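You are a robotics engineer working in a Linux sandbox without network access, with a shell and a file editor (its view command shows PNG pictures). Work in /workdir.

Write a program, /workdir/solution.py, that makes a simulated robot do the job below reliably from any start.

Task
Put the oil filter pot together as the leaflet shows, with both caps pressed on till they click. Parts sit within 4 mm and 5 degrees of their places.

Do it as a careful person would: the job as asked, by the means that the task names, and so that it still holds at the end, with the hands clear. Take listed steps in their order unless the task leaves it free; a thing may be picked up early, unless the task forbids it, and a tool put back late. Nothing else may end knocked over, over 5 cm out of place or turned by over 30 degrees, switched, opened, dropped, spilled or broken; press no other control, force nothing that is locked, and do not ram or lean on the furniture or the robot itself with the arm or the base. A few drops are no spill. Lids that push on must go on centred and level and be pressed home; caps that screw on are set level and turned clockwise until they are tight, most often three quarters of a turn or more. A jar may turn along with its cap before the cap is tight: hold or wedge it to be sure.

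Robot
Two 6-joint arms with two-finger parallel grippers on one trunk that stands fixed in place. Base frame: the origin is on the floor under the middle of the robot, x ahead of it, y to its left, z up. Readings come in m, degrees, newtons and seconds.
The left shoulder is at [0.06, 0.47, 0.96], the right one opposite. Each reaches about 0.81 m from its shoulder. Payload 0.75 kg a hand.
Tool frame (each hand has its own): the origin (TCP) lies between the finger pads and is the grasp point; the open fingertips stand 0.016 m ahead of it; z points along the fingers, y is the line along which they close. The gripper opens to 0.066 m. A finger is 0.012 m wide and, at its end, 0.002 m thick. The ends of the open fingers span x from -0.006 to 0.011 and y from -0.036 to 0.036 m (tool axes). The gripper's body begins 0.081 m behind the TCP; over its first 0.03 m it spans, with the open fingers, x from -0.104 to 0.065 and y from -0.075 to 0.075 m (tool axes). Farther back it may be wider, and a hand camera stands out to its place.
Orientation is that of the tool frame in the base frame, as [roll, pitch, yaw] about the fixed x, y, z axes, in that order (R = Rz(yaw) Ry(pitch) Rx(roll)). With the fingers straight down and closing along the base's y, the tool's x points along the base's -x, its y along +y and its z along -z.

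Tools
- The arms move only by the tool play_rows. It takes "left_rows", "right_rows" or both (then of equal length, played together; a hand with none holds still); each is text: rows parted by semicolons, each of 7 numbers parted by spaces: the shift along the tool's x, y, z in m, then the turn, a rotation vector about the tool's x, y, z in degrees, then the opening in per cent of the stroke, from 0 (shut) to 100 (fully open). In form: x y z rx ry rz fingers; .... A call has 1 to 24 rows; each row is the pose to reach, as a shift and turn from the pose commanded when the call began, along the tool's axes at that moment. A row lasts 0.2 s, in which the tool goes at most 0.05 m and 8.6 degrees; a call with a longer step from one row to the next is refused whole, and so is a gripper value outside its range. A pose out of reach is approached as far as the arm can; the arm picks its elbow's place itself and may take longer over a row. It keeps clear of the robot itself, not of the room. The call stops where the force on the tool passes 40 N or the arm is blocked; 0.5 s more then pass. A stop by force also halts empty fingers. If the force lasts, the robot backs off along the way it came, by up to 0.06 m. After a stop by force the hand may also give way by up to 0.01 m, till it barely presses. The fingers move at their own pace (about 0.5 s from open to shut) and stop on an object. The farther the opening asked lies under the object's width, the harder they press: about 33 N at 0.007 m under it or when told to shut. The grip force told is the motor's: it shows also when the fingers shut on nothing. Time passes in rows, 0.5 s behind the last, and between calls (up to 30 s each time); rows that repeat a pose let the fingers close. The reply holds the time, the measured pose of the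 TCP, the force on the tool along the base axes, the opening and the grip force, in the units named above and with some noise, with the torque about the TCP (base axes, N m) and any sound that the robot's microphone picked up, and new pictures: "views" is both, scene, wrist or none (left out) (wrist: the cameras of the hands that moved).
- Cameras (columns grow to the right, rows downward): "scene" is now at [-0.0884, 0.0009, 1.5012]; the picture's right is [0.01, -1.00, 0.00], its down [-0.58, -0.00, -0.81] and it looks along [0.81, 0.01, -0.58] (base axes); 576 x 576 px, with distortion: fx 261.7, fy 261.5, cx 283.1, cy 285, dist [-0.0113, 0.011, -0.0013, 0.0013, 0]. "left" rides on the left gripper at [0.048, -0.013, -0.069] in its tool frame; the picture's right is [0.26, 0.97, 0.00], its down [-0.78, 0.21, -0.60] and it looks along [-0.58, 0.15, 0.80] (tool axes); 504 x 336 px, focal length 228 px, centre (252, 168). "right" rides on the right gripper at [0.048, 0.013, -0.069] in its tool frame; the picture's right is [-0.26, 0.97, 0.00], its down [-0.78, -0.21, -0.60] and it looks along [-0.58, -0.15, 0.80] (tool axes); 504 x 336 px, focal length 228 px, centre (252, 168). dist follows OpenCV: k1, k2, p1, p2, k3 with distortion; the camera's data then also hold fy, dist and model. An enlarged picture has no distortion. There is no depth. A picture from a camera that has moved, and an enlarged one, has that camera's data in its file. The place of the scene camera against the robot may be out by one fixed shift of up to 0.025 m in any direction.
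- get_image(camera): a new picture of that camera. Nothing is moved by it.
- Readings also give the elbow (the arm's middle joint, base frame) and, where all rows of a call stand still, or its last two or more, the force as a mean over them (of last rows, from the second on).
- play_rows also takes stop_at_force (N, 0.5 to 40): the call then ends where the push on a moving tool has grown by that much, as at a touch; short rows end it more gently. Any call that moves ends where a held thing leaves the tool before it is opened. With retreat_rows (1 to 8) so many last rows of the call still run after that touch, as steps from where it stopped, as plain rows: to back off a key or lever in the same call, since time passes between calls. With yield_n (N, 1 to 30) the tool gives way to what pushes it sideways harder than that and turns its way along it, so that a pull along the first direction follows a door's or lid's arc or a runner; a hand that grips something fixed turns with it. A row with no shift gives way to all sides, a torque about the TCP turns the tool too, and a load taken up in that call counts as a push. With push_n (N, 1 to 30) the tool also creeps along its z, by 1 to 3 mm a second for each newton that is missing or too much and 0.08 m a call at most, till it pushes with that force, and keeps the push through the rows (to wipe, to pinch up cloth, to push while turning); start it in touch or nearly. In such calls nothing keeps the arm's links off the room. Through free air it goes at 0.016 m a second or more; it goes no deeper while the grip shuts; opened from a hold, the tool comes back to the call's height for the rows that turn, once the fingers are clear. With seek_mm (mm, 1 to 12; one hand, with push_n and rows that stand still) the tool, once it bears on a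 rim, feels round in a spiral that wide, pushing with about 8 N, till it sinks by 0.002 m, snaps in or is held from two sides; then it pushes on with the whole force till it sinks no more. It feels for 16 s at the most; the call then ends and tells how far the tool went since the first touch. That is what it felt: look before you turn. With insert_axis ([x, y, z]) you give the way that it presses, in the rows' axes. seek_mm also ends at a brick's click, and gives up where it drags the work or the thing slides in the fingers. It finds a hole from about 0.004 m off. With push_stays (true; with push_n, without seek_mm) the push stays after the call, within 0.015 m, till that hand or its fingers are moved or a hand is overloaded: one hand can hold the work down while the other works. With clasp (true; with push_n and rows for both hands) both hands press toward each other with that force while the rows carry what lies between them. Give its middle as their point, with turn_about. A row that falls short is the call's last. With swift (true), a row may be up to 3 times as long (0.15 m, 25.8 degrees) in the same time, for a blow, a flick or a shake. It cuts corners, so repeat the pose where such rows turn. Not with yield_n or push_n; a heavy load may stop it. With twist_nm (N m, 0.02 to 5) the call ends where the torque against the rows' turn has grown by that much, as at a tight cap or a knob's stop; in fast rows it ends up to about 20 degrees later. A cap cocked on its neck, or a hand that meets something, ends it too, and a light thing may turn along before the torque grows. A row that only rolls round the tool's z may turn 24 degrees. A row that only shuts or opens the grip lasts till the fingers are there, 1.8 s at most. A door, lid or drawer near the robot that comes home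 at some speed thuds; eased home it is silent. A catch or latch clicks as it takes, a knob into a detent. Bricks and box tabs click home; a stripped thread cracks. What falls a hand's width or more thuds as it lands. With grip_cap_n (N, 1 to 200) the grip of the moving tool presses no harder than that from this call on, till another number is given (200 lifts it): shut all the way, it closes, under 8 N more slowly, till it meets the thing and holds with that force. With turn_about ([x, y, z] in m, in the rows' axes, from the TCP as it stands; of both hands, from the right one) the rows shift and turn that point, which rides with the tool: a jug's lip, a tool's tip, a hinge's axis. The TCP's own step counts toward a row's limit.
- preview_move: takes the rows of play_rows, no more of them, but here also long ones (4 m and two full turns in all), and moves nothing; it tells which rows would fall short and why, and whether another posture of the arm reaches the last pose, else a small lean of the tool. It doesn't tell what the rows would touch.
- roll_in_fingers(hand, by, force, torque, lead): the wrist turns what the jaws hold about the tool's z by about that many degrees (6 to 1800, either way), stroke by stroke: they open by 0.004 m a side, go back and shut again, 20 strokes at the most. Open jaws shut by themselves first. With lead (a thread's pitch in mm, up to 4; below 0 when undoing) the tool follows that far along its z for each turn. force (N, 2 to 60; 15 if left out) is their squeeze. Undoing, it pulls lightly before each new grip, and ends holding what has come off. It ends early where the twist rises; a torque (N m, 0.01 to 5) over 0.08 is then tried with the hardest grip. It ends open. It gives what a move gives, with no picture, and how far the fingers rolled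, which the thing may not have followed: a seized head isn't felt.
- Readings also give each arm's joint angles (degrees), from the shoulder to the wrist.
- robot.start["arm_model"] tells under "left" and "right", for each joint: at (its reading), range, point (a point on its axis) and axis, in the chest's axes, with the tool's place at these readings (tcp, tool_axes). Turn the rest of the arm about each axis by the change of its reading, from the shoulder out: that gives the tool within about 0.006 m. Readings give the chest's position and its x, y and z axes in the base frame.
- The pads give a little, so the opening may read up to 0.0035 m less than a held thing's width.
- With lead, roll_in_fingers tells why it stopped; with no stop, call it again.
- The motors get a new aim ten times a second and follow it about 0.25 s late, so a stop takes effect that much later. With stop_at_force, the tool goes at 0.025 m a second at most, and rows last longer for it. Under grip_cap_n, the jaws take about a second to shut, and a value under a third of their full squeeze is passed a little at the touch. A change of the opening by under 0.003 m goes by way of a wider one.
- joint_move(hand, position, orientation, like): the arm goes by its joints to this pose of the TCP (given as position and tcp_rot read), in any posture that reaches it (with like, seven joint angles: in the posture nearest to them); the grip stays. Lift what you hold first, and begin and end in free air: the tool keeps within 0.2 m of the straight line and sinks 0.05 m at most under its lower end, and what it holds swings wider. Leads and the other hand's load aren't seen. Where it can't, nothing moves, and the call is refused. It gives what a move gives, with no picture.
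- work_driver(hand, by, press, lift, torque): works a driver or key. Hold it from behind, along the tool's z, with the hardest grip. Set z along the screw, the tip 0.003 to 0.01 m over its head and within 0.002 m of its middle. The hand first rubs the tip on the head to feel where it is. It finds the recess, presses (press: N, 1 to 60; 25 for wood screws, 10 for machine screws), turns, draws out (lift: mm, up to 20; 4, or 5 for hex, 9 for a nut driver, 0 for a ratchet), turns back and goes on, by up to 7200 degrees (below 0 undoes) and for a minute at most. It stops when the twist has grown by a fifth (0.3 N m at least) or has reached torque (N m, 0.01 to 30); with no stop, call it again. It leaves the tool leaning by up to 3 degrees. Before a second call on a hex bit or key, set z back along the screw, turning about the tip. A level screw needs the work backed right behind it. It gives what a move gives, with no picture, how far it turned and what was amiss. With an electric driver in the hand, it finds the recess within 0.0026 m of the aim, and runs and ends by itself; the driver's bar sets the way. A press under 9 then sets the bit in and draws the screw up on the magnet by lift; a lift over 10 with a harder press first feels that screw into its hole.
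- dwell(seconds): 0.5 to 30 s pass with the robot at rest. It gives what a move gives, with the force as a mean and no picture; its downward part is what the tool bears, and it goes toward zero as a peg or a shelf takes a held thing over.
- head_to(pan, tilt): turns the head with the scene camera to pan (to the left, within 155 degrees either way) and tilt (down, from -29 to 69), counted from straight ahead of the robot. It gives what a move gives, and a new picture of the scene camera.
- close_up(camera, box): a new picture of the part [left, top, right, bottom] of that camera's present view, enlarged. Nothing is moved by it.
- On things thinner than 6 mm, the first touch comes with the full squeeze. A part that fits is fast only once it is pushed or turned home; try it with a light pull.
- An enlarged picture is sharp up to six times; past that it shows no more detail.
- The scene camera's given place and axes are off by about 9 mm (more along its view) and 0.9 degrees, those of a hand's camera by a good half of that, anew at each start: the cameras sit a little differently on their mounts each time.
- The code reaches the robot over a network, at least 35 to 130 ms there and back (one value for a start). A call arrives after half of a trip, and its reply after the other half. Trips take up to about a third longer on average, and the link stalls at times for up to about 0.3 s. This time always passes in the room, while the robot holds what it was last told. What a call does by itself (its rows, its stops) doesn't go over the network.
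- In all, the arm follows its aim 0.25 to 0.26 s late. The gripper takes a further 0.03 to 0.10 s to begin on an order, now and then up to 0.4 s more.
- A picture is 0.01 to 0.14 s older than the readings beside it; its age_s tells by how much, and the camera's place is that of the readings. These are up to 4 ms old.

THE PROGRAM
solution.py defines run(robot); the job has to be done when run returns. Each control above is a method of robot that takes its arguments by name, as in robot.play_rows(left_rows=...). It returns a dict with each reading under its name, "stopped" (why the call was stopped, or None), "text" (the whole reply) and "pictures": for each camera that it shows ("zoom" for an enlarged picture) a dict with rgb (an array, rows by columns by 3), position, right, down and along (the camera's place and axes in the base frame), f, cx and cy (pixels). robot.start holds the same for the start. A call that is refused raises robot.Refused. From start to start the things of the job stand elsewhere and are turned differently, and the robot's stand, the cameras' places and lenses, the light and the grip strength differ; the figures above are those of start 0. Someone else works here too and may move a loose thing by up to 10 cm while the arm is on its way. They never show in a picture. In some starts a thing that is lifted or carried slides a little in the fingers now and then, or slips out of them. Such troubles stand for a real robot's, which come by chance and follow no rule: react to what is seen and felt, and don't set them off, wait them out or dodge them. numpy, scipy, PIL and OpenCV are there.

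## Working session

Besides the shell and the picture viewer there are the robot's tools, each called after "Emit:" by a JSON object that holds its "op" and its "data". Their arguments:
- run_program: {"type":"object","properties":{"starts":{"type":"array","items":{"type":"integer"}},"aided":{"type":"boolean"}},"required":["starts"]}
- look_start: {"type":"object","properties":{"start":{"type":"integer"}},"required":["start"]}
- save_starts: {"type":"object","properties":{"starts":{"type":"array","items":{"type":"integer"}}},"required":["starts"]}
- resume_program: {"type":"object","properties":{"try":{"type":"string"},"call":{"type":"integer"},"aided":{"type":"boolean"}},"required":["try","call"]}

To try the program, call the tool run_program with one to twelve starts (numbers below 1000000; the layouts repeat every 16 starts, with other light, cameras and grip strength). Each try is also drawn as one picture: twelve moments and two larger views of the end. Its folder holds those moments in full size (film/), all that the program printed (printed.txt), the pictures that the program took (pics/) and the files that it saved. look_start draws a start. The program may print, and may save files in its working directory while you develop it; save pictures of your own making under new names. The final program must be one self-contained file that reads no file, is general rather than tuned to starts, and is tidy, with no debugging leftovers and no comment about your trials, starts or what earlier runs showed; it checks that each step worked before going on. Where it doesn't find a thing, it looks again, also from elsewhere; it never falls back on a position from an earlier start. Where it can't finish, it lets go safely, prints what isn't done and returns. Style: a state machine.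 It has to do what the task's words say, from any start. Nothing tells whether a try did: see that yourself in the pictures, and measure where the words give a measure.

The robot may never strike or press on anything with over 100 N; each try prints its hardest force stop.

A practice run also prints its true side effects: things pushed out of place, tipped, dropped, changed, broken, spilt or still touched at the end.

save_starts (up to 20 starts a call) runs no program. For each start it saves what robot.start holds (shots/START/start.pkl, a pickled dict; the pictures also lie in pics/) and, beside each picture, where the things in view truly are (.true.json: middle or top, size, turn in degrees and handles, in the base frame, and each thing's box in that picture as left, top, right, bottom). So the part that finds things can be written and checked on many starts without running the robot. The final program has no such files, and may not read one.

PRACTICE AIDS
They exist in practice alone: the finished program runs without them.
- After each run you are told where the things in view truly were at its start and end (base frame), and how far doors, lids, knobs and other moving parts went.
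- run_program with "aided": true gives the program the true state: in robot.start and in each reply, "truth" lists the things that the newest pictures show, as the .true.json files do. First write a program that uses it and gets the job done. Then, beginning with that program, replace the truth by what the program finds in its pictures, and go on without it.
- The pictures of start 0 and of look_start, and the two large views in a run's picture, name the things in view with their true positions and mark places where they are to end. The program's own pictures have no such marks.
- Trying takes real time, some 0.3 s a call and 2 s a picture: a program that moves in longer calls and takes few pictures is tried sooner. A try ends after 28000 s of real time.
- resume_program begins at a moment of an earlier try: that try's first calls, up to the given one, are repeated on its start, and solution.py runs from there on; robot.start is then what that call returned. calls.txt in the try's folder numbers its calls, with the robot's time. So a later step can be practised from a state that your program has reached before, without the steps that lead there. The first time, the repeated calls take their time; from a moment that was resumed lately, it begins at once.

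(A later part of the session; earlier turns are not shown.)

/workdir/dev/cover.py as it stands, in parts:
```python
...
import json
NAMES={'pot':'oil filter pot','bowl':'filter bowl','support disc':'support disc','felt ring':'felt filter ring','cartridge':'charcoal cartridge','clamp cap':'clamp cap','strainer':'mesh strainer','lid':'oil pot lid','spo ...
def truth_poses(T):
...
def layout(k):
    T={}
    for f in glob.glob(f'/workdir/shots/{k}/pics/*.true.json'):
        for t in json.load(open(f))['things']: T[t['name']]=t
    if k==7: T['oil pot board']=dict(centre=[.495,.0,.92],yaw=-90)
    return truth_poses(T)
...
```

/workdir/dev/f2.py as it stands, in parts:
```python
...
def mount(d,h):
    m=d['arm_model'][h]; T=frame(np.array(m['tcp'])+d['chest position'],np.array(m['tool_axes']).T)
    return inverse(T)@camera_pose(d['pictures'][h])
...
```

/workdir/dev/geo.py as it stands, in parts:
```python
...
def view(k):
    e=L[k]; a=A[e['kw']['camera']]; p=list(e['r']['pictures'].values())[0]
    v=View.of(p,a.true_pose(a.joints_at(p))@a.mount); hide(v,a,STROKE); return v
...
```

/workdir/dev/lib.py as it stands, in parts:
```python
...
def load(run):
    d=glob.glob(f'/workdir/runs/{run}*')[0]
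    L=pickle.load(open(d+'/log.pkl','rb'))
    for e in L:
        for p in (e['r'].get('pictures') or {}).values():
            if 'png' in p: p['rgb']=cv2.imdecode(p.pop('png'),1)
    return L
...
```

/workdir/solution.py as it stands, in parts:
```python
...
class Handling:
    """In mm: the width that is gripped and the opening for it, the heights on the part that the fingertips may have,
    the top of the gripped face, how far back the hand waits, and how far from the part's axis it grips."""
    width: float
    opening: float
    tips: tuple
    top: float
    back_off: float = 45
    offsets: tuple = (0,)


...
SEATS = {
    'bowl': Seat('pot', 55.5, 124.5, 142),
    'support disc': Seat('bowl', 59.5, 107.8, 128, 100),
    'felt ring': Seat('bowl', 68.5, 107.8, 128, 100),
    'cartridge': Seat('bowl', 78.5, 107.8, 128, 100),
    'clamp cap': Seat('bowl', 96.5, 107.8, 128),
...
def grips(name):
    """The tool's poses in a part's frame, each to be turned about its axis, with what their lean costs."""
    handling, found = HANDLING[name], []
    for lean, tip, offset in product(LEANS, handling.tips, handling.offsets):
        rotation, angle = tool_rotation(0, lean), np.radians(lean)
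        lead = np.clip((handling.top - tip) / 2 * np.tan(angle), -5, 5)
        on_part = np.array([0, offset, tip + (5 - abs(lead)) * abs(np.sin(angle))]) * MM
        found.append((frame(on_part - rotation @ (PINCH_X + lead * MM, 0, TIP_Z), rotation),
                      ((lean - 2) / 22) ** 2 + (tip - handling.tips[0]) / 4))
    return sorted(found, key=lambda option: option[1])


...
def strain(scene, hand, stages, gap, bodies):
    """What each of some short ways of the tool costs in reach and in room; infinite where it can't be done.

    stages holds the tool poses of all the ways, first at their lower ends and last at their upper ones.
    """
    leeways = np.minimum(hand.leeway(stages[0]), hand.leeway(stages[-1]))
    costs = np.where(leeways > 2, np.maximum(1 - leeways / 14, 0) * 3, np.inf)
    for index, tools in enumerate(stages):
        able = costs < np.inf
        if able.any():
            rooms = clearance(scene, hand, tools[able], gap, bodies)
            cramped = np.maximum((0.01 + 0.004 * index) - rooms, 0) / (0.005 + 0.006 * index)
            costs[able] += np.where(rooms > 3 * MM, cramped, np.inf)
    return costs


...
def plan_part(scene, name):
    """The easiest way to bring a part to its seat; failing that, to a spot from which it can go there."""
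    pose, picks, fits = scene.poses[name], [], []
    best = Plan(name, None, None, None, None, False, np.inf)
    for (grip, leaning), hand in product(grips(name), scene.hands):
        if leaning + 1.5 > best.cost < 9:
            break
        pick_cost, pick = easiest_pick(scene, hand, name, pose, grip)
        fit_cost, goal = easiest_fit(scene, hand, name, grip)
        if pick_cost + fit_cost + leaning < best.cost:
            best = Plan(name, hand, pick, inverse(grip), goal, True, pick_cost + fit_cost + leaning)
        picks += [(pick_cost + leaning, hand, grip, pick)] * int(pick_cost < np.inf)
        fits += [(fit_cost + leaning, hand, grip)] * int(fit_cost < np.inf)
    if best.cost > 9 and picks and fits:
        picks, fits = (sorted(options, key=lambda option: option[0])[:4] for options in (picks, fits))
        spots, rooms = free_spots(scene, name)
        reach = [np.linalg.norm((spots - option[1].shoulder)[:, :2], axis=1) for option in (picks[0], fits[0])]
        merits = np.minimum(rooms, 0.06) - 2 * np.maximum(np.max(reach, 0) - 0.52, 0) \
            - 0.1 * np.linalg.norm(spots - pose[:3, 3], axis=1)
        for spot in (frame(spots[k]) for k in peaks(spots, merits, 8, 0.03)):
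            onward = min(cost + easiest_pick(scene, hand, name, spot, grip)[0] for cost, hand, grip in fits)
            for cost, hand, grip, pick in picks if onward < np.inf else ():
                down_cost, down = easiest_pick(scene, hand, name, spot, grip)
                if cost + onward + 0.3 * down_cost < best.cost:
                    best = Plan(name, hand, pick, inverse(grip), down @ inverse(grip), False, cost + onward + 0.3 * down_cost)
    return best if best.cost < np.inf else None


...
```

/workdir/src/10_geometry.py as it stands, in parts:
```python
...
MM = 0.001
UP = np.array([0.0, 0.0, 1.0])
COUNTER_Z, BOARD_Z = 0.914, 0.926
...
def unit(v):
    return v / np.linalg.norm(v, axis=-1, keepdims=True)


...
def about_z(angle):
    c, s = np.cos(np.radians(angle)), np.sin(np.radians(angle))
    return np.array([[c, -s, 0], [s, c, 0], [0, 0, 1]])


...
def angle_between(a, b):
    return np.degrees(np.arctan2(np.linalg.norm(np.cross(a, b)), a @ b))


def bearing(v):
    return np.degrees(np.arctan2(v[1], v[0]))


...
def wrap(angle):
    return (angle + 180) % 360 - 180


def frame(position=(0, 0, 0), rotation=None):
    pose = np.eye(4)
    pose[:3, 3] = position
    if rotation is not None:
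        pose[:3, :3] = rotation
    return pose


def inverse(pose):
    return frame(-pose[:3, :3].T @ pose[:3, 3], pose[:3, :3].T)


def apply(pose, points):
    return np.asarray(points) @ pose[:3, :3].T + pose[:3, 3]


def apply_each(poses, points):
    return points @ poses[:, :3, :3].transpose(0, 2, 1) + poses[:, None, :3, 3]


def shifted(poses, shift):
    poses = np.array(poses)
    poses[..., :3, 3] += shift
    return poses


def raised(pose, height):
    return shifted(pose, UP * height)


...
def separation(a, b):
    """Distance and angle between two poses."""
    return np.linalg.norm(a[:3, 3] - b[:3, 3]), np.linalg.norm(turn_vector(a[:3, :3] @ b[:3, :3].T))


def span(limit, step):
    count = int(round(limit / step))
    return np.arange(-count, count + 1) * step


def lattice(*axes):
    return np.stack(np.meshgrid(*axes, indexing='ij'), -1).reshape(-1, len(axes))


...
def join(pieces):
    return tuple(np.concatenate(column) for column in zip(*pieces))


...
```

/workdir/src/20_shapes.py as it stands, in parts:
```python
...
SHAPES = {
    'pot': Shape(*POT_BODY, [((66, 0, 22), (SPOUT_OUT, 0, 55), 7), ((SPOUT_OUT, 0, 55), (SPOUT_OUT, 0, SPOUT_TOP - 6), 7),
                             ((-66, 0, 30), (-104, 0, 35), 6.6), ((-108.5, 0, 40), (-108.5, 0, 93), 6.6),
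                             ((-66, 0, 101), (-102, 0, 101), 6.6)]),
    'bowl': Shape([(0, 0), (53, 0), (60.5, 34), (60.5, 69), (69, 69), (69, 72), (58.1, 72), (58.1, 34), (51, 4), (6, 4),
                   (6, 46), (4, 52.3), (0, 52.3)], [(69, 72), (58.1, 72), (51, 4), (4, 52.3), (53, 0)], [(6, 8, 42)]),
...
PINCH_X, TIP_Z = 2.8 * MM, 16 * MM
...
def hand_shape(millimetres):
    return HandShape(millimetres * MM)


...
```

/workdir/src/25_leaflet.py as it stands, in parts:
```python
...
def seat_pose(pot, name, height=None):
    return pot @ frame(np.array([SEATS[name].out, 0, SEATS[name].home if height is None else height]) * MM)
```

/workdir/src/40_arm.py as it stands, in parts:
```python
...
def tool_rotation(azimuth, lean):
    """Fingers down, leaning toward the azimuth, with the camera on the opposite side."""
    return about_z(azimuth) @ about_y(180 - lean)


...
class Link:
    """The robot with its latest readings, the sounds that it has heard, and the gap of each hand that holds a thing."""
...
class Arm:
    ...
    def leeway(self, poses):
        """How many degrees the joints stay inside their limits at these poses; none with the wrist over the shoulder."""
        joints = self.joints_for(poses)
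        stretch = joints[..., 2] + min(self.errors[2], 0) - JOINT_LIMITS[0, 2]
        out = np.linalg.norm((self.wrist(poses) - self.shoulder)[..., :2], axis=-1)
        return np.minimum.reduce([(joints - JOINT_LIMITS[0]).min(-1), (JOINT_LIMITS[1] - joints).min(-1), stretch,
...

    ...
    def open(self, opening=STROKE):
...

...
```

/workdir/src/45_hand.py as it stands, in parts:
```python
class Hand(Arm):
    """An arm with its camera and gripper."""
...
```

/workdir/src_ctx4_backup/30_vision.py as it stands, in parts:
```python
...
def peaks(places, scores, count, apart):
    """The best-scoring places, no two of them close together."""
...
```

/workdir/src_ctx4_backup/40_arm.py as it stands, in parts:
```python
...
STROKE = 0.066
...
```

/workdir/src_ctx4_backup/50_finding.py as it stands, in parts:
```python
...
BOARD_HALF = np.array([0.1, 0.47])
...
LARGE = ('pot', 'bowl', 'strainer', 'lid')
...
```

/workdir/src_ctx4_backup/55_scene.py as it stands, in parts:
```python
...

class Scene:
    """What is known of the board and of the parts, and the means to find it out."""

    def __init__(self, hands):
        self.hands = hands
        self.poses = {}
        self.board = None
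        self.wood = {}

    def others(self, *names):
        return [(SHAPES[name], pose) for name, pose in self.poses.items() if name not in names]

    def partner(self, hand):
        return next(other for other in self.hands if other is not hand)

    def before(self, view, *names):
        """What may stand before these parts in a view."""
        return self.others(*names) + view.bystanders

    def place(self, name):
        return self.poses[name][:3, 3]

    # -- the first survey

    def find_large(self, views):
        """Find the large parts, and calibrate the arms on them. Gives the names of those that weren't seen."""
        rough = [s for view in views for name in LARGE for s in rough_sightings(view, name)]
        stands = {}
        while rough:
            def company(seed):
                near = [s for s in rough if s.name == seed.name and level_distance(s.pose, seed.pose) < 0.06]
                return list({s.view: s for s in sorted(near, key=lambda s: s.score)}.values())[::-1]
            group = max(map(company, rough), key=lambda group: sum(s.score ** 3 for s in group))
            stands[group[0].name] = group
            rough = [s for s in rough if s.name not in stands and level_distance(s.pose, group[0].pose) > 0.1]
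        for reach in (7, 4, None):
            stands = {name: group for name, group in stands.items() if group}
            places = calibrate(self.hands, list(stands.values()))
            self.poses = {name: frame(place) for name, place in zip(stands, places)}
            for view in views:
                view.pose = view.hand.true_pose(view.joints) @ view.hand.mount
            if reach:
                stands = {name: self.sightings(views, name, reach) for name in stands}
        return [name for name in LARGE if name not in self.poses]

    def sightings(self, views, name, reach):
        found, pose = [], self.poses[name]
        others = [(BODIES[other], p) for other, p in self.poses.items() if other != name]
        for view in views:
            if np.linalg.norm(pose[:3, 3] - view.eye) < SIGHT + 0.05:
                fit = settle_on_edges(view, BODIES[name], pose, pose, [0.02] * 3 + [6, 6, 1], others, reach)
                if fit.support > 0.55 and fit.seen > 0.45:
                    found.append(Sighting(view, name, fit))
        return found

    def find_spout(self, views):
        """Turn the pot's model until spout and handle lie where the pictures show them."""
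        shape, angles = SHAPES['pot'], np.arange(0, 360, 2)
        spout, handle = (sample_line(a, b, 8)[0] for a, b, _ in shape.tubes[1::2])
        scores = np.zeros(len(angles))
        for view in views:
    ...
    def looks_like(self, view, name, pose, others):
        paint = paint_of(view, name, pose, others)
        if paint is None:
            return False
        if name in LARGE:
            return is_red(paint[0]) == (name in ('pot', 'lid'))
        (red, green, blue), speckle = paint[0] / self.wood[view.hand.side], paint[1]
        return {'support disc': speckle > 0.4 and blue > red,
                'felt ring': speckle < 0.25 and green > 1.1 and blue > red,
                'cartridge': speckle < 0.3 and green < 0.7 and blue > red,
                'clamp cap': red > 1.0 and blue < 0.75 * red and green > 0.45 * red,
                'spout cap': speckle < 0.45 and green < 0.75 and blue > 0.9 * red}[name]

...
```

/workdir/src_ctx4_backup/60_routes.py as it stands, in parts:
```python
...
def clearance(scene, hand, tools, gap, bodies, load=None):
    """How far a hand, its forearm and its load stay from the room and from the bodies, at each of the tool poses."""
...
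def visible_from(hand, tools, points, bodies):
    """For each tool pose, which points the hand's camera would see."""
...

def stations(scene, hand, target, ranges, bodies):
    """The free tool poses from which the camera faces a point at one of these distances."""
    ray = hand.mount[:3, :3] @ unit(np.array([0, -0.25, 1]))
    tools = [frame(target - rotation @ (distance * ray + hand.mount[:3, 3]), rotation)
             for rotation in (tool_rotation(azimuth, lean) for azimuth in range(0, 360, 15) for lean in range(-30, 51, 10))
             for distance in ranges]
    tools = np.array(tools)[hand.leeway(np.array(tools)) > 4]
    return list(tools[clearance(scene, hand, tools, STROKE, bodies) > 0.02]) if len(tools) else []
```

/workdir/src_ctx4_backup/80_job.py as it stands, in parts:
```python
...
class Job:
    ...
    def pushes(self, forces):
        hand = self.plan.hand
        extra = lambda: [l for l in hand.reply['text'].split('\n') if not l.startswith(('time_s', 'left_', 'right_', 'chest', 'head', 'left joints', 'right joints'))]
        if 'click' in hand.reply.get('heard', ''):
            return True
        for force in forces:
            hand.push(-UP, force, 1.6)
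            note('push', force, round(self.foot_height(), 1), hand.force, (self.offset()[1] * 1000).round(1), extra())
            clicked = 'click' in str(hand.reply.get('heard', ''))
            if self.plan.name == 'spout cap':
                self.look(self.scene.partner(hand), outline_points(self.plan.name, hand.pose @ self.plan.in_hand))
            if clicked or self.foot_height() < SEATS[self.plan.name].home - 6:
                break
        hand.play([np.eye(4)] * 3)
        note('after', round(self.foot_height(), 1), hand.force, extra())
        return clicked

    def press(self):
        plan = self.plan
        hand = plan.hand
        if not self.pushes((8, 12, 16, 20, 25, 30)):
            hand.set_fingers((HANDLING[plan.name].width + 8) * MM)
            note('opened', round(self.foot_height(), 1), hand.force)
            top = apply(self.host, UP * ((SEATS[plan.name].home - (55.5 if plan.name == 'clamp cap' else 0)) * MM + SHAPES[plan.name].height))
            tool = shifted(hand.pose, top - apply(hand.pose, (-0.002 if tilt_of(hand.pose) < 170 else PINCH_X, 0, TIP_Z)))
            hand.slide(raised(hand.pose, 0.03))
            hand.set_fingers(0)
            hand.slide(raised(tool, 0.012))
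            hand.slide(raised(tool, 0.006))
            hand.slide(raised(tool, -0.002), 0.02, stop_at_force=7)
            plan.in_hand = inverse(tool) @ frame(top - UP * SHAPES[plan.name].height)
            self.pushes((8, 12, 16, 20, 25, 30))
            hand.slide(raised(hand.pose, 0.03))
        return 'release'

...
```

```bash
cd /workdir && python3 - <<'E'
def sub(f,a,b):
    s=open(f).read(); assert a in s,(f,a); open(f,'w').write(s.replace(a,b,1))
f='src/55_scene.py'
s=open(f).read()
a=s.index('class Scene:'); b=s.index('    # -- the first survey')
s=s[:a]+'''class Scene:
    """What is known of the board and of the parts, and the means to find it out.

    fitted lists the parts that are in place. The pose of a lost part only tells where it was last.
    """

    def __init__(self, hands):
        self.hands = hands
        self.poses, self.fitted, self.lost = {}, [], set()
        self.board, self.wood = None, {}

    @property
    def pending(self):
        return [name for name in SEATS if name not in self.fitted]

    @property
    def crown(self):
        """The uppermost large part of the pot as it stands."""
        return [name for name in ['pot', *self.fitted] if name in LARGE][-1]

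    def partner(self, hand):
        return next(other for other in self.hands if other is not hand)

    def place(self, name):
        return self.poses[name][:3, 3]

    def others(self, *names):
        return [(SHAPES[name], pose) for name, pose in self.poses.items() if name not in names]

    def sure_others(self, *names):
        return self.others(*names, *self.lost, *(self.fitted if 'pot' in self.lost else ()))

    def before(self, view, *names):
        """What may stand before these parts in a view."""
        return self.sure_others(*names) + view.bystanders

    def put(self, name, pose):
        self.poses[name] = pose
        self.lost.discard(name)
        self.poses.update({part: seat_pose(self.poses['pot'], part) for part in self.fitted})

    def fit(self, name):
        self.fitted.append(name)
        self.put(name, seat_pose(self.poses['pot'], name))

    def supposing(self, name, pose):
        """A copy of the scene with one part elsewhere."""
        scene = copy(self)
        scene.poses, scene.fitted, scene.lost = dict(self.poses), list(self.fitted), set(self.lost)
        scene.put(name, pose)
        return scene

'''+s[b:]
open(f,'w').write(s)
f='src/60_routes.py'
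s=open(f).read()
a=s.index('def stations(')
s=s[:a]+'''def viewpoint(scene, hand, points, weights, handy, taken=()):
    """The free tool pose from which a hand's camera sees these points best, near a handy one if it can be.

    taken holds bodies that aren't there yet. Gives the pose's merit, the pose, and which of the points it sees.
    """
    target, partner = np.average(points, 0, weights), scene.partner(hand)
    ray = hand.mount[:3, :3] @ unit(np.array([0, -0.25, 1]))
    tools = np.array([frame(target - rotation @ (distance * ray + hand.mount[:3, 3]), rotation)
                      for rotation in map(tool_rotation, *lattice(range(0, 360, 15), range(-30, 51, 10)).T)
                      for distance in (0.18, 0.23, 0.28, 0.34)] + [handy])
    tools = tools[hand.leeway(tools) > np.r_[np.full(len(tools) - 1, 4), 0]]
    if len(tools):
        tools = tools[clearance(scene, hand, tools, STROKE, [*scene.others(), *partner.bodies, *taken]) > 0.015]
    if not len(tools):
        return -np.inf, None, None
    seen = visible_from(hand, tools, points, scene.sure_others() + partner.bodies)
    rays = target - apply_each(tools, hand.mount[None, :3, 3])[:, 0]
    distances, angles = np.array([separation(tool, handy) for tool in tools]).T
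    merits = seen @ weights / weights.sum() - 0.8 * np.linalg.norm(rays, axis=1) - 1.5 * (unit(rays)[:, 2] + 0.7) ** 2 \\
        - 0.2 * distances - 0.0004 * angles + 0.08 * (distances == 0)
    best = merits.argmax()
    return merits[best], tools[best], seen[best]
'''
open(f,'w').write(s)
E
cat > src/70_plans.py <<'E'


# ---------------------------------------------------------------- how each part is taken and carried

@dataclass(frozen=True)
class Handling:
    """In mm: the width that is gripped and the opening for it, the heights on the part that the fingertips may have,
    the top of the gripped face, how far back the hand waits, and how far from the part's axis it grips."""
    width: float
    opening: float
    tips: tuple
    top: float
    back_off: float = 45
    offsets: tuple = (0,)


HANDLING = {
    'pot': Handling(3.3, 30, (98,), 124.5, 60, (-63.9, 63.9)),
    'bowl': Handling(12, 30, (28, 34), 46, 65),
    'support disc': Handling(54, 66, (1.2,), 9),
    'felt ring': Handling(54, 66, (1.2,), 10),
    'cartridge': Handling(53.5, 66, (3,), 18),
    'clamp cap': Handling(34, 52, (3,), 14),
    'strainer': Handling(13.4, 34, (10, 15), 30, 55),
    'lid': Handling(29.4, 50, (36,), 51),
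    'spout cap': Handling(23, 43, (4,), 18),
}
TURNS = np.array([frame(rotation=about_z(angle)) for angle in range(0, 360, 10)])
# Ways of working are compared by their cost in lean, reach and room. One that costs more than this is awkward.
AWKWARD = 9


@dataclass
class Option:
    """A hand with the tool's pose on a part, what one end of a carry costs with these, and the part's pose there."""
    cost: float
    hand: Hand
    grip: np.ndarray
    pose: np.ndarray


@dataclass
class Plan:
    """A part to be carried: by which hand, with which pose in it, from and to which pose, and whether to its seat."""
    name: str
    hand: Hand
    in_hand: np.ndarray
    start: np.ndarray
    goal: np.ndarray
    final: bool
    cost: float

    @classmethod
    def of(cls, name, pick, goal, final, cost):
        return cls(name, pick.hand, inverse(pick.grip), pick.pose, goal, final, cost)

    @property
    def part(self):
        """The part's pose while it is held."""
        return self.hand.pose @ self.in_hand

    def tool_for(self, pose):
        return pose @ inverse(self.in_hand)


def cheapest(choices):
    return min((choice for choice in choices if choice and choice.cost < np.inf), key=lambda c: c.cost, default=None)


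@lru_cache(maxsize=None)
def grips(name):
    """The tool's poses in a part's frame, each to be turned about its axis, with what their lean costs."""
    handling, found = HANDLING[name], []
    for lean, tip, offset in product(range(-30, 56, 5), handling.tips, handling.offsets):
        rotation, angle = tool_rotation(0, lean), np.radians(lean)
        lead = np.clip((handling.top - tip) / 2 * np.tan(angle), -5, 5)
        on_part = np.array([0, offset, tip + (5 - abs(lead)) * abs(np.sin(angle))]) * MM
        found.append((frame(on_part - rotation @ (PINCH_X + lead * MM, 0, TIP_Z), rotation),
                      ((lean - 2) / 22) ** 2 + (tip - handling.tips[0]) / 4))
    return sorted(found, key=lambda option: option[1])


def backed_off(tools, name, share=1.0):
    return shifted(tools, unit(UP - tools[..., :3, 2]) * HANDLING[name].back_off * MM * share)


def strain(scene, hand, name, stages, bodies):
    """What each of some short ways of the tool costs in reach and in room; infinite where it can't be done.

    stages holds the tool poses of all the ways, first at their lower ends and last at their upper ones.
    """
    leeways = np.minimum(hand.leeway(stages[0]), hand.leeway(stages[-1]))
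    costs = np.where(leeways > 2, np.maximum(1 - leeways / 14, 0) * 3, np.inf)
    for index, tools in enumerate(stages):
        able = costs < np.inf
        if able.any():
            rooms = clearance(scene, hand, tools[able], HANDLING[name].opening * MM, bodies)
            cramped = np.maximum((0.01 + 0.004 * index) - rooms, 0) / (0.005 + 0.006 * index)
            costs[able] += np.where(rooms > 3 * MM, cramped, np.inf)
    return costs


def pick_costs(scene, hand, name, tools):
    return strain(scene, hand, name, [backed_off(tools, name, share) for share in (0, 0.45, 1)], scene.others())


def easiest_pick(scene, hand, name, grip):
    poses = scene.poses[name] @ TURNS
    costs = pick_costs(scene, hand, name, poses @ grip)
    return Option(costs.min(), hand, grip, poses[costs.argmin()])


def easiest_fit(scene, hand, name, grip):
    """The easiest way to bring a part to its seat with this grip. A ring is let go as low as the fingers have room."""
    seat, pot = SEATS[name], scene.poses['pot']
    earlier = list(SEATS)[:list(SEATS).index(name)]
    bodies = scene.others(*earlier, name) + [(SHAPES[other], seat_pose(pot, other)) for other in earlier]
    height = seat.home
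    if seat.release:
        heights = np.r_[np.arange(seat.home + 3, seat.release, 3), seat.release]
        skin = apply(grip, hand_shape(round(STROKE / MM)).skin)
        rooms = [SHAPES['bowl'].distance(skin + UP * (h - SEATS['bowl'].home) * MM).min() for h in heights]
        height = next((h for h, room in zip(heights, rooms) if room > 3.5 * MM), seat.release)
    poses = seat_pose(pot, name, height) @ TURNS
    stages = [raised(poses @ grip, share * (seat.entry + HEADROOM - height) * MM) for share in (0, 0.45, 1)]
    costs = strain(scene, hand, name, stages, bodies)
    return Option(costs.min() + (height - seat.home) / 25, hand, grip, poses[costs.argmin()])


def options(easiest, scene, name, count=4):
    """The few easiest ways to pick a part, or to fit it, their lean counted in."""
    found = []
    for (grip, leaning), hand in product(grips(name), scene.hands):
        if len(found) >= count and leaning > found[count - 1].cost:
            break
        option = easiest(scene, hand, name, grip)
        option.cost += leaning
        found = sorted(found + [option] * int(option.cost < np.inf), key=lambda option: option.cost)
    return found[:count]


def room_round(scene, name, spots):
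    """How far a part would stay from all others at each of these places."""
    skins = np.vstack([apply(pose, shape.skin) for shape, pose in scene.others(name)])
    return np.linalg.norm(spots[:, None, :2] - skins[:, :2], axis=2).min(1) - SHAPES[name].radius


def plan_direct(scene, name):
    """The easiest way to bring a part to its seat in one go."""
    best = None
    for (grip, leaning), hand in product(grips(name), scene.hands):
        if best and leaning + 1.5 > best.cost:
            break
        fit = easiest_fit(scene, hand, name, grip)
        if fit.cost < np.inf:
            pick = easiest_pick(scene, hand, name, grip)
            best = cheapest([best, Plan.of(name, pick, fit.pose, True, pick.cost + fit.cost + leaning)])
    return best


def plan_relay(scene, later, name, picks):
    """The easiest way to put a part by, on a spot from which it can go to its seat once the scene is as it is later."""
    fits, best = options(easiest_fit, later, name) if picks else [], None
    if not fits:
        return None
    spots = apply(scene.board, lattice(span(BOARD_HALF[0] - 0.7 * SHAPES[name].radius - 0.02, 0.02), span(0.42, 0.02), [0]))
    rooms = np.minimum(room_round(scene, name, spots), room_round(later, name, spots))
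    spots, rooms = spots[rooms > 0.012], rooms[rooms > 0.012]
    reach = np.max([np.linalg.norm((spots - option.hand.shoulder)[:, :2], axis=1) for option in (picks[0], fits[0])], 0)
    merits = np.minimum(rooms, 0.06) - 2 * np.maximum(reach - 0.52, 0) - 0.1 * np.linalg.norm(spots - scene.place(name), axis=1)
    for spot in (frame(spots[k]) for k in peaks(spots, merits, 8, 0.03)):
        onward = min(fit.cost + easiest_pick(later.supposing(name, spot), fit.hand, name, fit.grip).cost for fit in fits)
        for pick in picks if onward < (best.cost if best else np.inf) else ():
            down = easiest_pick(scene.supposing(name, spot), pick.hand, name, pick.grip)
            best = cheapest([best, Plan.of(name, pick, down.pose, False, pick.cost + onward + 0.3 * down.cost)])
    return best


def plan_part(scene, name):
    """The easiest way to bring a part to its seat; failing that, to a spot from which it can go there."""
    direct = plan_direct(scene, name)
    if direct and direct.cost < AWKWARD:
        return direct
    return cheapest([direct, plan_relay(scene, scene, name, options(easiest_pick, scene, name))])
E
cat > dev/p1.py <<'E'
from cover import *
class Rb: start=load('008_start9')[0]['r']
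def scene_of(k):
    link=Link(Rb); H=[Hand(link,s) for s in('left','right')]; S=Scene(H); Ly=layout(k); S.board=Ly.pop('board'); S.poses=Ly
    if 'clamp cap' not in Ly: Ly['clamp cap']=shifted(Ly['pot'],(.1,.02,0))
    return S
def show(p):
    if p is None: return 'NONE'
    lean=angle_between(p.in_hand[:3,2],-UP)*np.sign(p.in_hand[0,2]*-1)
    return '%s%s %d c%.1f'%(p.hand.side[0],'' if p.final else ' RELAY',round(lean),p.cost)+(' z%d'%round((p.goal[2,3]-BOARD_Z)*1000) if SEATS.get(p.name) and SEATS[p.name].release and p.final else '')
if __name__=='__main__':
  for k in map(int,sys.argv[1:]):
    S=scene_of(k); t0=time.time(); out=[]
    for n in SEATS:
        out.append(n[:5]+': '+show(plan_part(S,n))); S.fit(n)
    print(k,' | '.join(out),'%.0fs'%(time.time()-t0),flush=True)
E
mv src/80_job.py /tmp/old_job.py; cd dev; export OMP_NUM_THREADS=1 OPENBLAS_NUM_THREADS=1; (python3 p1.py 0 1 2 3 4 5 6 7 > /tmp/o1 & python3 p1.py 8 9 10 11 12 13 14 15 > /tmp/o2; wait; cat /tmp/o1 /tmp/o2)
```

```text
0 bowl: NONE | suppo: NONE | felt : NONE | cartr: NONE | clamp: NONE | strai: r 40 c3.5 | lid: r 45 c4.5 | spout: l 30 c3.0 2s
1 bowl: NONE | suppo: l 25 c7.3 z98 | felt : l 30 c5.7 z100 | cartr: l 30 c5.3 z100 | clamp: l 30 c3.6 | strai: r 40 c3.5 | lid: r 45 c4.5 | spout: l 20 c3.5 1s
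2 bowl: l 15 c1.8 | suppo: l 10 c3.5 z90 | felt : l 10 c3.5 z90 | cartr: l 15 c3.2 z94 | clamp: NONE | strai: l 40 c5.1 | lid: r 50 c5.4 | spout: l 0 c0.6 2s
3 bowl: l 20 c1.4 | suppo: l 15 c3.8 z96 | felt : l 15 c3.5 z96 | cartr: l 15 c3.2 z94 | clamp: l 15 c2.4 | strai: l 40 c3.5 | lid: r RELAY 5 c4.5 | spout: l -10 c1.1 2s
4 bowl: l 30 c4.9 | suppo: l 20 c5.0 z96 | felt : l 20 c4.9 z96 | cartr: l 25 c4.5 z96 | clamp: l RELAY 50 c11.5 | strai: l 40 c5.1 | lid: r 55 c6.9 | spout: l -25 c2.0 3s
5 bowl: NONE | suppo: l RELAY 30 c9.5 | felt : l 30 c5.7 z100 | cartr: l 30 c5.3 z100 | clamp: l 30 c3.6 | strai: r 40 c5.2 | lid: r 45 c5.5 | spout: l -10 c1.7 2s
6 bowl: l 20 c1.4 | suppo: l 15 c4.2 z96 | felt : l 15 c3.5 z96 | cartr: l 15 c3.2 z94 | clamp: l 20 c2.5 | strai: l 40 c4.0 | lid: r RELAY 10 c3.3 | spout: l 0 c0.6 2s
7 bowl: NONE | suppo: NONE | felt : NONE | cartr: l 35 c6.4 z100 | clamp: l 35 c4.4 | strai: r 40 c3.9 | lid: r 45 c4.5 | spout: l 45 c5.5 2s
8 bowl: NONE | suppo: NONE | felt : NONE | cartr: l RELAY -5 c8.8 | clamp: l RELAY 35 c7.2 | strai: r 35 c2.8 | lid: r 35 c4.1 | spout: l 25 c1.7 3s
9 bowl: l 10 c0.6 | suppo: l 5 c3.4 z86 | felt : NONE | cartr: l -20 c4.6 z96 | clamp: l 5 c2.0 | strai: l 35 c2.8 | lid: r 55 c7.5 | spout: l 0 c0.8 2s
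10 bowl: l 30 c5.9 | suppo: l 25 c5.2 z98 | felt : l 25 c4.9 z98 | cartr: l 25 c4.5 z96 | clamp: l 25 c2.9 | strai: r RELAY 15 c5.4 | lid: r RELAY 10 c4.7 | spout: NONE 2s
11 bowl: l 10 c0.4 | suppo: l 5 c3.4 z86 | felt : l 5 c3.1 z86 | cartr: l 5 c2.8 z84 | clamp: l 5 c2.0 | strai: l 30 c3.6 | lid: r 55 c6.8 | spout: l 0 c1.0 2s
12 bowl: l -10 c1.5 | suppo: l 20 c4.4 z96 | felt : l 5 c3.2 z86 | cartr: l -5 c2.8 z90 | clamp: l -5 c2.1 | strai: r 45 c4.3 | lid: r 50 c5.4 | spout: l 30 c4.5 2s
13 bowl: l 20 c3.1 | suppo: l 15 c4.2 z96 | felt : l 15 c3.9 z96 | cartr: l 15 c3.9 z94 | clamp: NONE | strai: l 55 c8.5 | lid: NONE | spout: NONE 2s
14 bowl: NONE | suppo: NONE | felt : NONE | cartr: l 35 c6.5 z100 | clamp: l 35 c4.6 | strai: r 30 c3.5 | lid: r 35 c3.8 | spout: l 20 c1.2 2s
15 bowl: l 20 c1.4 | suppo: l 15 c3.8 z96 | felt : l 15 c3.5 z96 | cartr: l 15 c3.2 z94 | clamp: l RELAY 45 c7.9 | strai: l 40 c3.5 | lid: r RELAY 5 c4.5 | spout: l -25 c2.2 5s
```

```bash
cd /workdir && cat >> src/70_plans.py <<'E'


def plan_held(scene, plan):
    """Where the part that a hand holds can go with the grip that it has."""
    grip = inverse(plan.in_hand)
    fit = easiest_fit(scene, plan.hand, plan.name, grip)
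    held = Option(0, plan.hand, grip, plan.part)
    return Plan.of(plan.name, held, fit.pose, True, fit.cost) if fit.cost < np.inf else plan_relay(scene, scene, plan.name, [held])


# -- the pot is set where the arms can reach into it and get at every part

def at_its_turn(scene, name):
    """The scene as it will be when this part is next."""
    scene = scene.supposing('pot', scene.poses['pot'])
    for earlier in scene.pending[:scene.pending.index(name)]:
        scene.fit(earlier)
    return scene


def plan_pot(scene, pose):
    """The easiest way to set the empty pot down at another pose."""
    best, later = None, scene.supposing('pot', pose)
    for (grip, leaning), hand in product(grips('pot'), scene.hands):
        if best and leaning > best.cost:
            break
        costs = sum(pick_costs(then, hand, 'pot', then.poses['pot'] @ TURNS @ grip) for then in (scene, later)) + leaning
        grip = TURNS[costs.argmin()] @ grip
        best = cheapest([best, Plan('pot', hand, inverse(grip), scene.poses['pot'], pose, False, costs.min())])
    return best


def in_the_way(scene, pose):
    """The loose parts that the pot would come too near at this pose."""
    return [name for name in scene.pending if name in scene.poses
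            and SHAPES['pot'].distance(apply(inverse(pose) @ scene.poses[name], SHAPES[name].skin)).min() < 0.014]


def pot_places(scene):
    """Poses for the pot on the board, those first that promise the easiest reach and the least trouble."""
    pot = scene.poses['pot']
    along = apply(inverse(scene.board), pot[:3, 3])[1]
    spots = apply(scene.board, lattice(span(0.036, 0.036), along + span(0.2, 0.025), [0]))
    poses = [frame(spot, about_z(bearing(pot[:, 0]) + yaw)) for spot in spots for yaw in span(25, 25)]

    def trouble(pose):
        near, far = sorted(np.linalg.norm((pose[:3, 3] - hand.shoulder)[:2]) for hand in scene.hands)
        distance, angle = separation(pose, pot)
        return 40 * max(level_reach(scene, 'bowl', pose) - 0.53, 0) + 5 * max(far - 0.63, 0) + 3 * distance + angle / 100 \
            + len(in_the_way(scene, pose))
    return sorted(poses, key=trouble)


def level_reach(scene, name, pose):
    """How far a pose lies from the shoulder that a part lies nearest to."""
    shoulder = min((hand.shoulder for hand in scene.hands), key=lambda at: np.linalg.norm(at - scene.place(name)))
    return np.linalg.norm((pose[:3, 3] - shoulder)[:2])
E
cat > dev/p2.py <<'E'
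from p1 import *
for k in map(int,sys.argv[2:]):
    S=scene_of(k); pot=S.poses['pot']; print('L',k,(pot[:2,3]*1000).round(),round(bearing(pot[:,0])))
    for pose in pot_places(S)[:int(sys.argv[1])]:
        t0=time.time(); later=S.supposing('pot',pose); way=in_the_way(S,pose); mv=plan_pot(S,pose)
        cs=[(lambda p:'  -- ' if p is None else '%4.1f%s'%(p.cost,' ' if p.final else 'R'))(plan_part(at_its_turn(later,n),n)) for n in SEATS]
        print('  ',((pose-pot)[:2,3]*1000).round(),round(wrap(bearing(pose[:,0])-bearing(pot[:,0]))),' '.join(cs),show(mv),way,'%.1fs'%(time.time()-t0),flush=True)
E
cd dev; export OMP_NUM_THREADS=1 OPENBLAS_NUM_THREADS=1; (python3 p2.py 8 0 1 2 4 5 7 > /tmp/o1 & python3 p2.py 8 8 9 10 13 14 > /tmp/o2; wait; cat /tmp/o1 /tmp/o2)
```

```text
L 0 [510. -30.] 90
   [-51. 200.] 0  1.0    --   5.7   4.5    --    --    --   5.2  l RELAY 40 c6.3 ['support disc'] 5.8s
   [-15. 200.] 0  1.4    --   6.2   3.8    --    --    --   2.3  l RELAY 40 c6.3 ['support disc'] 3.5s
   [-51. 125.] 0  3.1   8.0R  5.7   3.8    --   6.7   8.5   5.8  l RELAY 40 c6.3 ['spout cap'] 4.8s
   [-51.  75.] 0  5.9   5.2   5.7   4.5    --   4.3   5.4   5.0  r RELAY 35 c4.6 [] 2.1s
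   [-51. 200.] -25  1.0    --   5.7   4.1    --    --    --   5.2  l RELAY 40 c6.3 ['support disc'] 4.3s
   [-51. 200.] 25  1.0    --   5.7   5.3    --    --    --   5.2  l RELAY 40 c6.3 ['support disc'] 5.1s
   [-15. 125.] 0  4.9   8.1R  5.7   4.5    --    --   5.4R  2.8  l RELAY 40 c6.3 [] 5.5s
   [-15. 200.] -25  1.4    --   9.5R  3.2    --    --    --   2.3  l RELAY 40 c6.3 ['support disc'] 7.2s
L 1 [460.  20.] 90
   [-51.  50.] 0  1.4   5.2   3.5   3.2   2.4   5.0   5.4    --  l RELAY 25 c1.8 [] 3.2s
   [-51.  50.] -25  1.4   4.6   3.5   3.2   2.4   5.0   5.4    --  l RELAY 25 c1.8 [] 2.7s
   [-51.  50.] 25  1.4   7.1R  3.5   3.2   2.4   5.0   5.4    --  l RELAY 25 c1.8 [] 5.7s
   [-15.  75.] 0  1.8   5.1   3.5   3.2   2.6   6.6   7.3    --  l RELAY 25 c1.8 [] 2.5s
   [-51.  25.] 0  3.4   4.6   4.2   4.0   2.6   4.4   4.7   2.4  l RELAY 25 c1.8 [] 1.8s
   [-15.  75.] -25  1.8   5.1   3.5   3.2   3.0   6.5   7.2    --  l RELAY 25 c1.8 [] 2.3s
   [-15.  75.] 25  1.8   5.2   3.5   3.2   2.4   6.5   7.2    --  l RELAY 25 c1.8 [] 2.5s
   [-51.  25.] -25  3.5   4.5   4.2   4.0   2.6   4.4   4.7   2.6  l RELAY 25 c1.8 [] 2.1s
L 2 [408.  79.] 90
   [-15.   0.] 0  0.6   3.5   3.5   3.2   5.1   4.8   5.3   0.6  l RELAY 0 c0.2 [] 2.5s
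   [-51.   0.] 0  0.4   3.5   3.1   2.8   3.4   3.5   5.0   0.6  l RELAY 0 c0.2 [] 2.6s
   [-51. -25.] 0  0.6   3.5   3.5   3.2   3.4   2.8   4.4   0.6  l RELAY 0 c0.2 [] 2.2s
   [-15. -25.] 0  1.4   3.6   3.5   3.2   4.2   4.2   4.5   0.6  l RELAY 0 c0.2 [] 1.7s
   [-51.  25.] 0  1.4   3.5   3.1   2.8   3.4   3.9   5.8   0.6  l RELAY 0 c0.2 [] 2.9s
   [-15.  25.] 0  0.5   3.5   3.1   2.8    --   5.1   6.2   0.6  l RELAY 0 c0.2 [] 2.8s
   [-15.   0.] -25  0.6   3.5   3.5   3.2   5.1   4.9   5.3   0.6  l RELAY 0 c0.2 [] 2.5s
   [-15.   0.] 25  0.6   3.5   3.5   3.2   5.1   3.9   5.3   0.6  l RELAY 0 c0.2 [] 2.3s
L 4 [470.  74.] 91
   [-16.  50.] 0  2.0   4.4   3.5   5.0    --   5.1    --   2.2  l RELAY 20 c0.9 [] 2.7s
   [-52.  74.] 0  1.1   4.4   3.1   5.3   8.8R  5.1    --   4.0  l RELAY 20 c0.9 [] 6.2s
   [-16.  50.] -25  2.0   5.1   3.5   4.0    --   5.1    --   2.2  l RELAY 20 c0.9 [] 2.8s
   [-16.  50.] 25  2.0   4.4   3.5   3.7    --   5.1   4.6R  2.2  l RELAY 20 c0.9 [] 3.3s
   [-15.  25.] 0  2.3   4.4   3.5   3.2  10.9R  5.1   8.6   3.1  l RELAY 20 c0.9 [] 5.1s
   [-52.  74.] 25  1.1   4.4   3.1   4.5   8.8R  5.1    --   4.0  l RELAY 20 c0.9 [] 5.8s
   [-16.  75.] -25  0.6   5.3   3.5   5.7    --   5.1    --   2.4  l RELAY 20 c0.9 [] 3.0s
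   [-16.  75.] 25  0.6   4.5   3.5   5.2    --   5.1    --   1.8  l RELAY 20 c0.9 [] 3.1s
L 5 [465.  31.] 89
   [-50.  51.] 0  2.2   6.7R  3.5   3.2   2.4   4.6   5.4   0.6  l RELAY 25 c1.4 [] 4.4s
   [-50.  76.] 0  0.6   6.7R  3.5   2.9   3.0   5.7   6.4   0.6  l RELAY 25 c1.4 [] 5.0s
   [-50.  51.] -25  2.2   6.7R  3.5   3.2   3.4   4.7   5.4   1.3  l RELAY 25 c1.4 [] 4.1s
   [-50.  51.] 25  2.2   6.7R  3.5   3.2   2.3   4.7   5.4   0.6  l RELAY 25 c1.4 [] 3.7s
   [-49. 101.] 0  0.4   6.3R  3.1   2.8   4.2   7.5    --   1.4  l RELAY 25 c1.4 [] 5.1s
   [-14.  75.] 0  1.4   6.8R  3.5   3.2   4.4   7.2   5.6R  0.7  l RELAY 25 c1.4 [] 4.0s
   [-51.  26.] 0  2.6   6.7R  3.5   3.4   2.5   3.9   4.5   0.6  l RELAY 25 c1.4 [] 3.1s
   [-50.  76.] -25  1.8   6.7R  3.5   3.0   4.3   5.7   6.5   0.9  l RELAY 25 c1.4 [] 4.2s
L 7 [481.   5.] -136
   [-22.  75.] 0  3.8   4.5   4.2   4.0   3.4   6.1   6.6   3.7  l RELAY 30 c3.0 [] 1.9s
   [-22.  75.] -25  3.9   4.5   4.2   4.0   3.4   6.0   6.8   2.7  l RELAY 30 c3.0 [] 2.0s
   [-22.  50.] 0  5.0   5.2   4.9   4.5   3.1   5.1   5.6   3.3  l RELAY 30 c3.0 [] 1.8s
   [-22.  50.] -25  5.0   5.2   4.9   4.5   3.1   5.1   5.7   1.9  l RELAY 30 c3.0 [] 1.6s
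   [-22.  25.] 0  7.5   6.1   5.7   5.3   3.6   4.5   5.0   4.5  l RELAY 30 c3.0 [] 1.2s
   [-22. 125.] 0  1.9   3.8   3.5   3.2    --    --    --    --  l RELAY 30 c3.0 ['clamp cap', 'spout cap'] 3.8s
   [-22.  75.] 25  3.9   4.5   4.2   4.0   3.4   6.2   6.8   8.3  l RELAY 30 c3.0 ['spout cap'] 2.0s
   [-22.  25.] -25   --   6.1   5.7   5.3   3.6   4.5   5.0   2.5  l RELAY 30 c3.0 [] 1.3s
L 8 [470. -32.] 91
   [-53. 124.] 0  1.3    --   3.6   3.2   4.0   6.1   6.5   3.2  l RELAY 35 c4.1 ['support disc'] 3.8s
   [-53.  99.] 0  1.9    --   3.5   3.2   4.0   4.3   5.7   2.3  r RELAY 35 c3.7 ['support disc'] 3.0s
   [-54. 149.] 0  1.3    --   3.8   2.8   4.0   7.0   7.6   3.7  l RELAY 35 c4.1 ['support disc'] 3.6s
   [-53. 124.] -25  1.4    --   3.6   3.2   4.0   6.0   6.5   5.9  l RELAY 35 c4.1 ['support disc'] 3.1s
   [-53. 124.] 25  1.4    --   3.5   3.2   4.0   6.0   6.5   3.2  l RELAY 35 c4.1 ['support disc'] 3.4s
   [-54. 174.] 0  1.4    --   4.8   2.8   4.0   8.9    --   5.4  l RELAY 35 c4.1 ['support disc'] 4.6s
   [-53.  99.] -25  1.9    --   3.5   3.2   4.0   5.3   5.6   4.3  r RELAY 35 c3.8 ['support disc'] 3.6s
   [-53.  99.] 25  1.9   8.2R  3.5   3.2   4.0   5.3   5.6   2.3  r RELAY 35 c3.8 ['support disc'] 5.7s
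L 9 [410. 120.] 90
   [-15.  25.] 0  0.9   3.4    --   5.1   2.0   3.3   3.9R  0.8  l RELAY 0 c0.2 [] 3.6s
   [-15.  50.] 0  0.3   3.4    --   4.0   2.0   3.3   4.0R  0.8  l RELAY 0 c0.2 [] 5.4s
   [-15.  25.] -25  0.9   3.4    --   5.1   2.0   3.3   4.1R  0.8  l RELAY 0 c0.2 [] 3.9s
   [-15.  25.] 25  0.9   3.4    --   5.1   2.0   3.3   2.4R  0.8  l RELAY 0 c0.2 [] 3.9s
   [-51.  75.] 0  0.3   4.6   3.7   4.2   2.0   3.3   1.9R  0.8  l RELAY 0 c0.2 [] 4.3s
   [-15.  75.] 0  0.3   3.6    --   3.0   2.0   3.3   1.9R  0.8  l RELAY 0 c0.2 [] 3.7s
   [-15.  50.] -25  0.3   3.4    --   4.5   2.0   3.3   4.0R  0.8  l RELAY 0 c0.2 [] 4.2s
   [-15.  50.] 25  0.3   3.4    --   4.0   2.0   3.3   1.9R  0.8  l RELAY 0 c0.2 [] 3.3s
L 10 [505.  93.] 90
   [-51.  75.] 0  0.7   3.8   3.1   4.5   2.0   7.2    --    --  l RELAY -20 c1.2 [] 3.3s
   [-15.  75.] 0  2.1   5.1   3.5   3.6   2.1   7.2    --    --  l RELAY -20 c1.2 [] 2.7s
   [-51.  75.] -25  0.7   4.8   3.1   4.5   2.1   7.2    --    --  l RELAY -20 c1.2 [] 3.8s
   [-15.  50.] 0  2.1   4.5   3.5   3.2   2.1   7.6    --    --  l RELAY -20 c1.2 [] 3.6s
   [-15.  75.] -25  2.1   7.4R  3.5   3.2   2.1   7.2    --    --  l RELAY -20 c1.2 [] 5.6s
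   [-15.  75.] 25  2.1   5.1   3.5   4.5   2.1   7.2    --    --  l RELAY -20 c1.2 [] 3.2s
   [-15.  50.] -25  2.1   5.4   3.5   3.2   2.1   7.8    --    --  l RELAY -20 c1.2 [] 2.3s
   [-15.  50.] 25  2.1   3.8   3.5   3.2   2.1   7.2    --    --  l RELAY -20 c1.2 [] 2.5s
L 13 [489. 130.] -56
   [20. 75.] 0  1.6   5.2   3.5   3.2    --   7.4    --    --  l RELAY -10 c0.5 [] 2.8s
   [20. 50.] 0  1.5   3.8   3.5   3.2    --   7.4    --    --  l RELAY -10 c0.5 [] 2.6s
   [20. 75.] -25  1.6   5.2   3.5   3.2    --   7.4    --   6.6  l RELAY -10 c0.5 [] 2.2s
   [20. 75.] 25  1.6   4.6   3.5   3.2    --   7.4    --    --  l RELAY -10 c0.5 [] 2.8s
   [20. 50.] -25  1.5   3.9   3.5   3.2    --   7.8    --   7.6  l RELAY -10 c0.5 [] 2.3s
   [20. 50.] 25  1.5   3.8   3.5   3.2    --   7.4    --    --  l RELAY -10 c0.5 [] 3.1s
   [20. 25.] 0  3.2   4.3   4.0   4.0    --   7.4    --    --  l RELAY -10 c0.5 [] 2.1s
   [20. 25.] -25  3.3   4.3   4.0   4.0    --   8.0    --    --  l RELAY 15 c0.5 [] 2.6s
L 14 [454. -20.] 90
   [-51.  50.] 0  3.8   7.5R  4.7   4.0   2.6   2.8   3.6   1.4  r RELAY 30 c2.2 [] 3.9s
   [-51. 100.] 0  1.3    --   4.7   3.2   2.1   4.3   6.1   2.4  l RELAY 30 c3.1 ['support disc'] 3.0s
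   [-51.  50.] -25  3.8   5.1   4.7   4.0   2.6   2.8   3.6   1.7  r RELAY 30 c2.2 [] 2.2s
   [-51.  50.] 25  3.8   5.2   4.7   4.0   2.6   2.8   3.6   1.4  r RELAY 30 c2.2 [] 2.1s
   [-15.  75.] 0  4.4   5.8   4.7   4.0   2.6   4.3   6.1    --  l RELAY 30 c3.1 [] 2.5s
   [-51.  75.] 0  1.9   8.3R  4.7   3.2   2.4   3.5   4.5   1.4  r RELAY 30 c3.0 ['support disc'] 4.1s
   [-51. 125.] 0  1.2    --   4.7   4.5   2.0   5.2   7.0   5.4  l RELAY 30 c3.1 ['support disc'] 3.4s
   [-15. 125.] 0  1.4  11.0R  4.7   3.7   2.3   6.7   8.0    --  l RELAY 30 c3.1 ['support disc'] 4.5s
```

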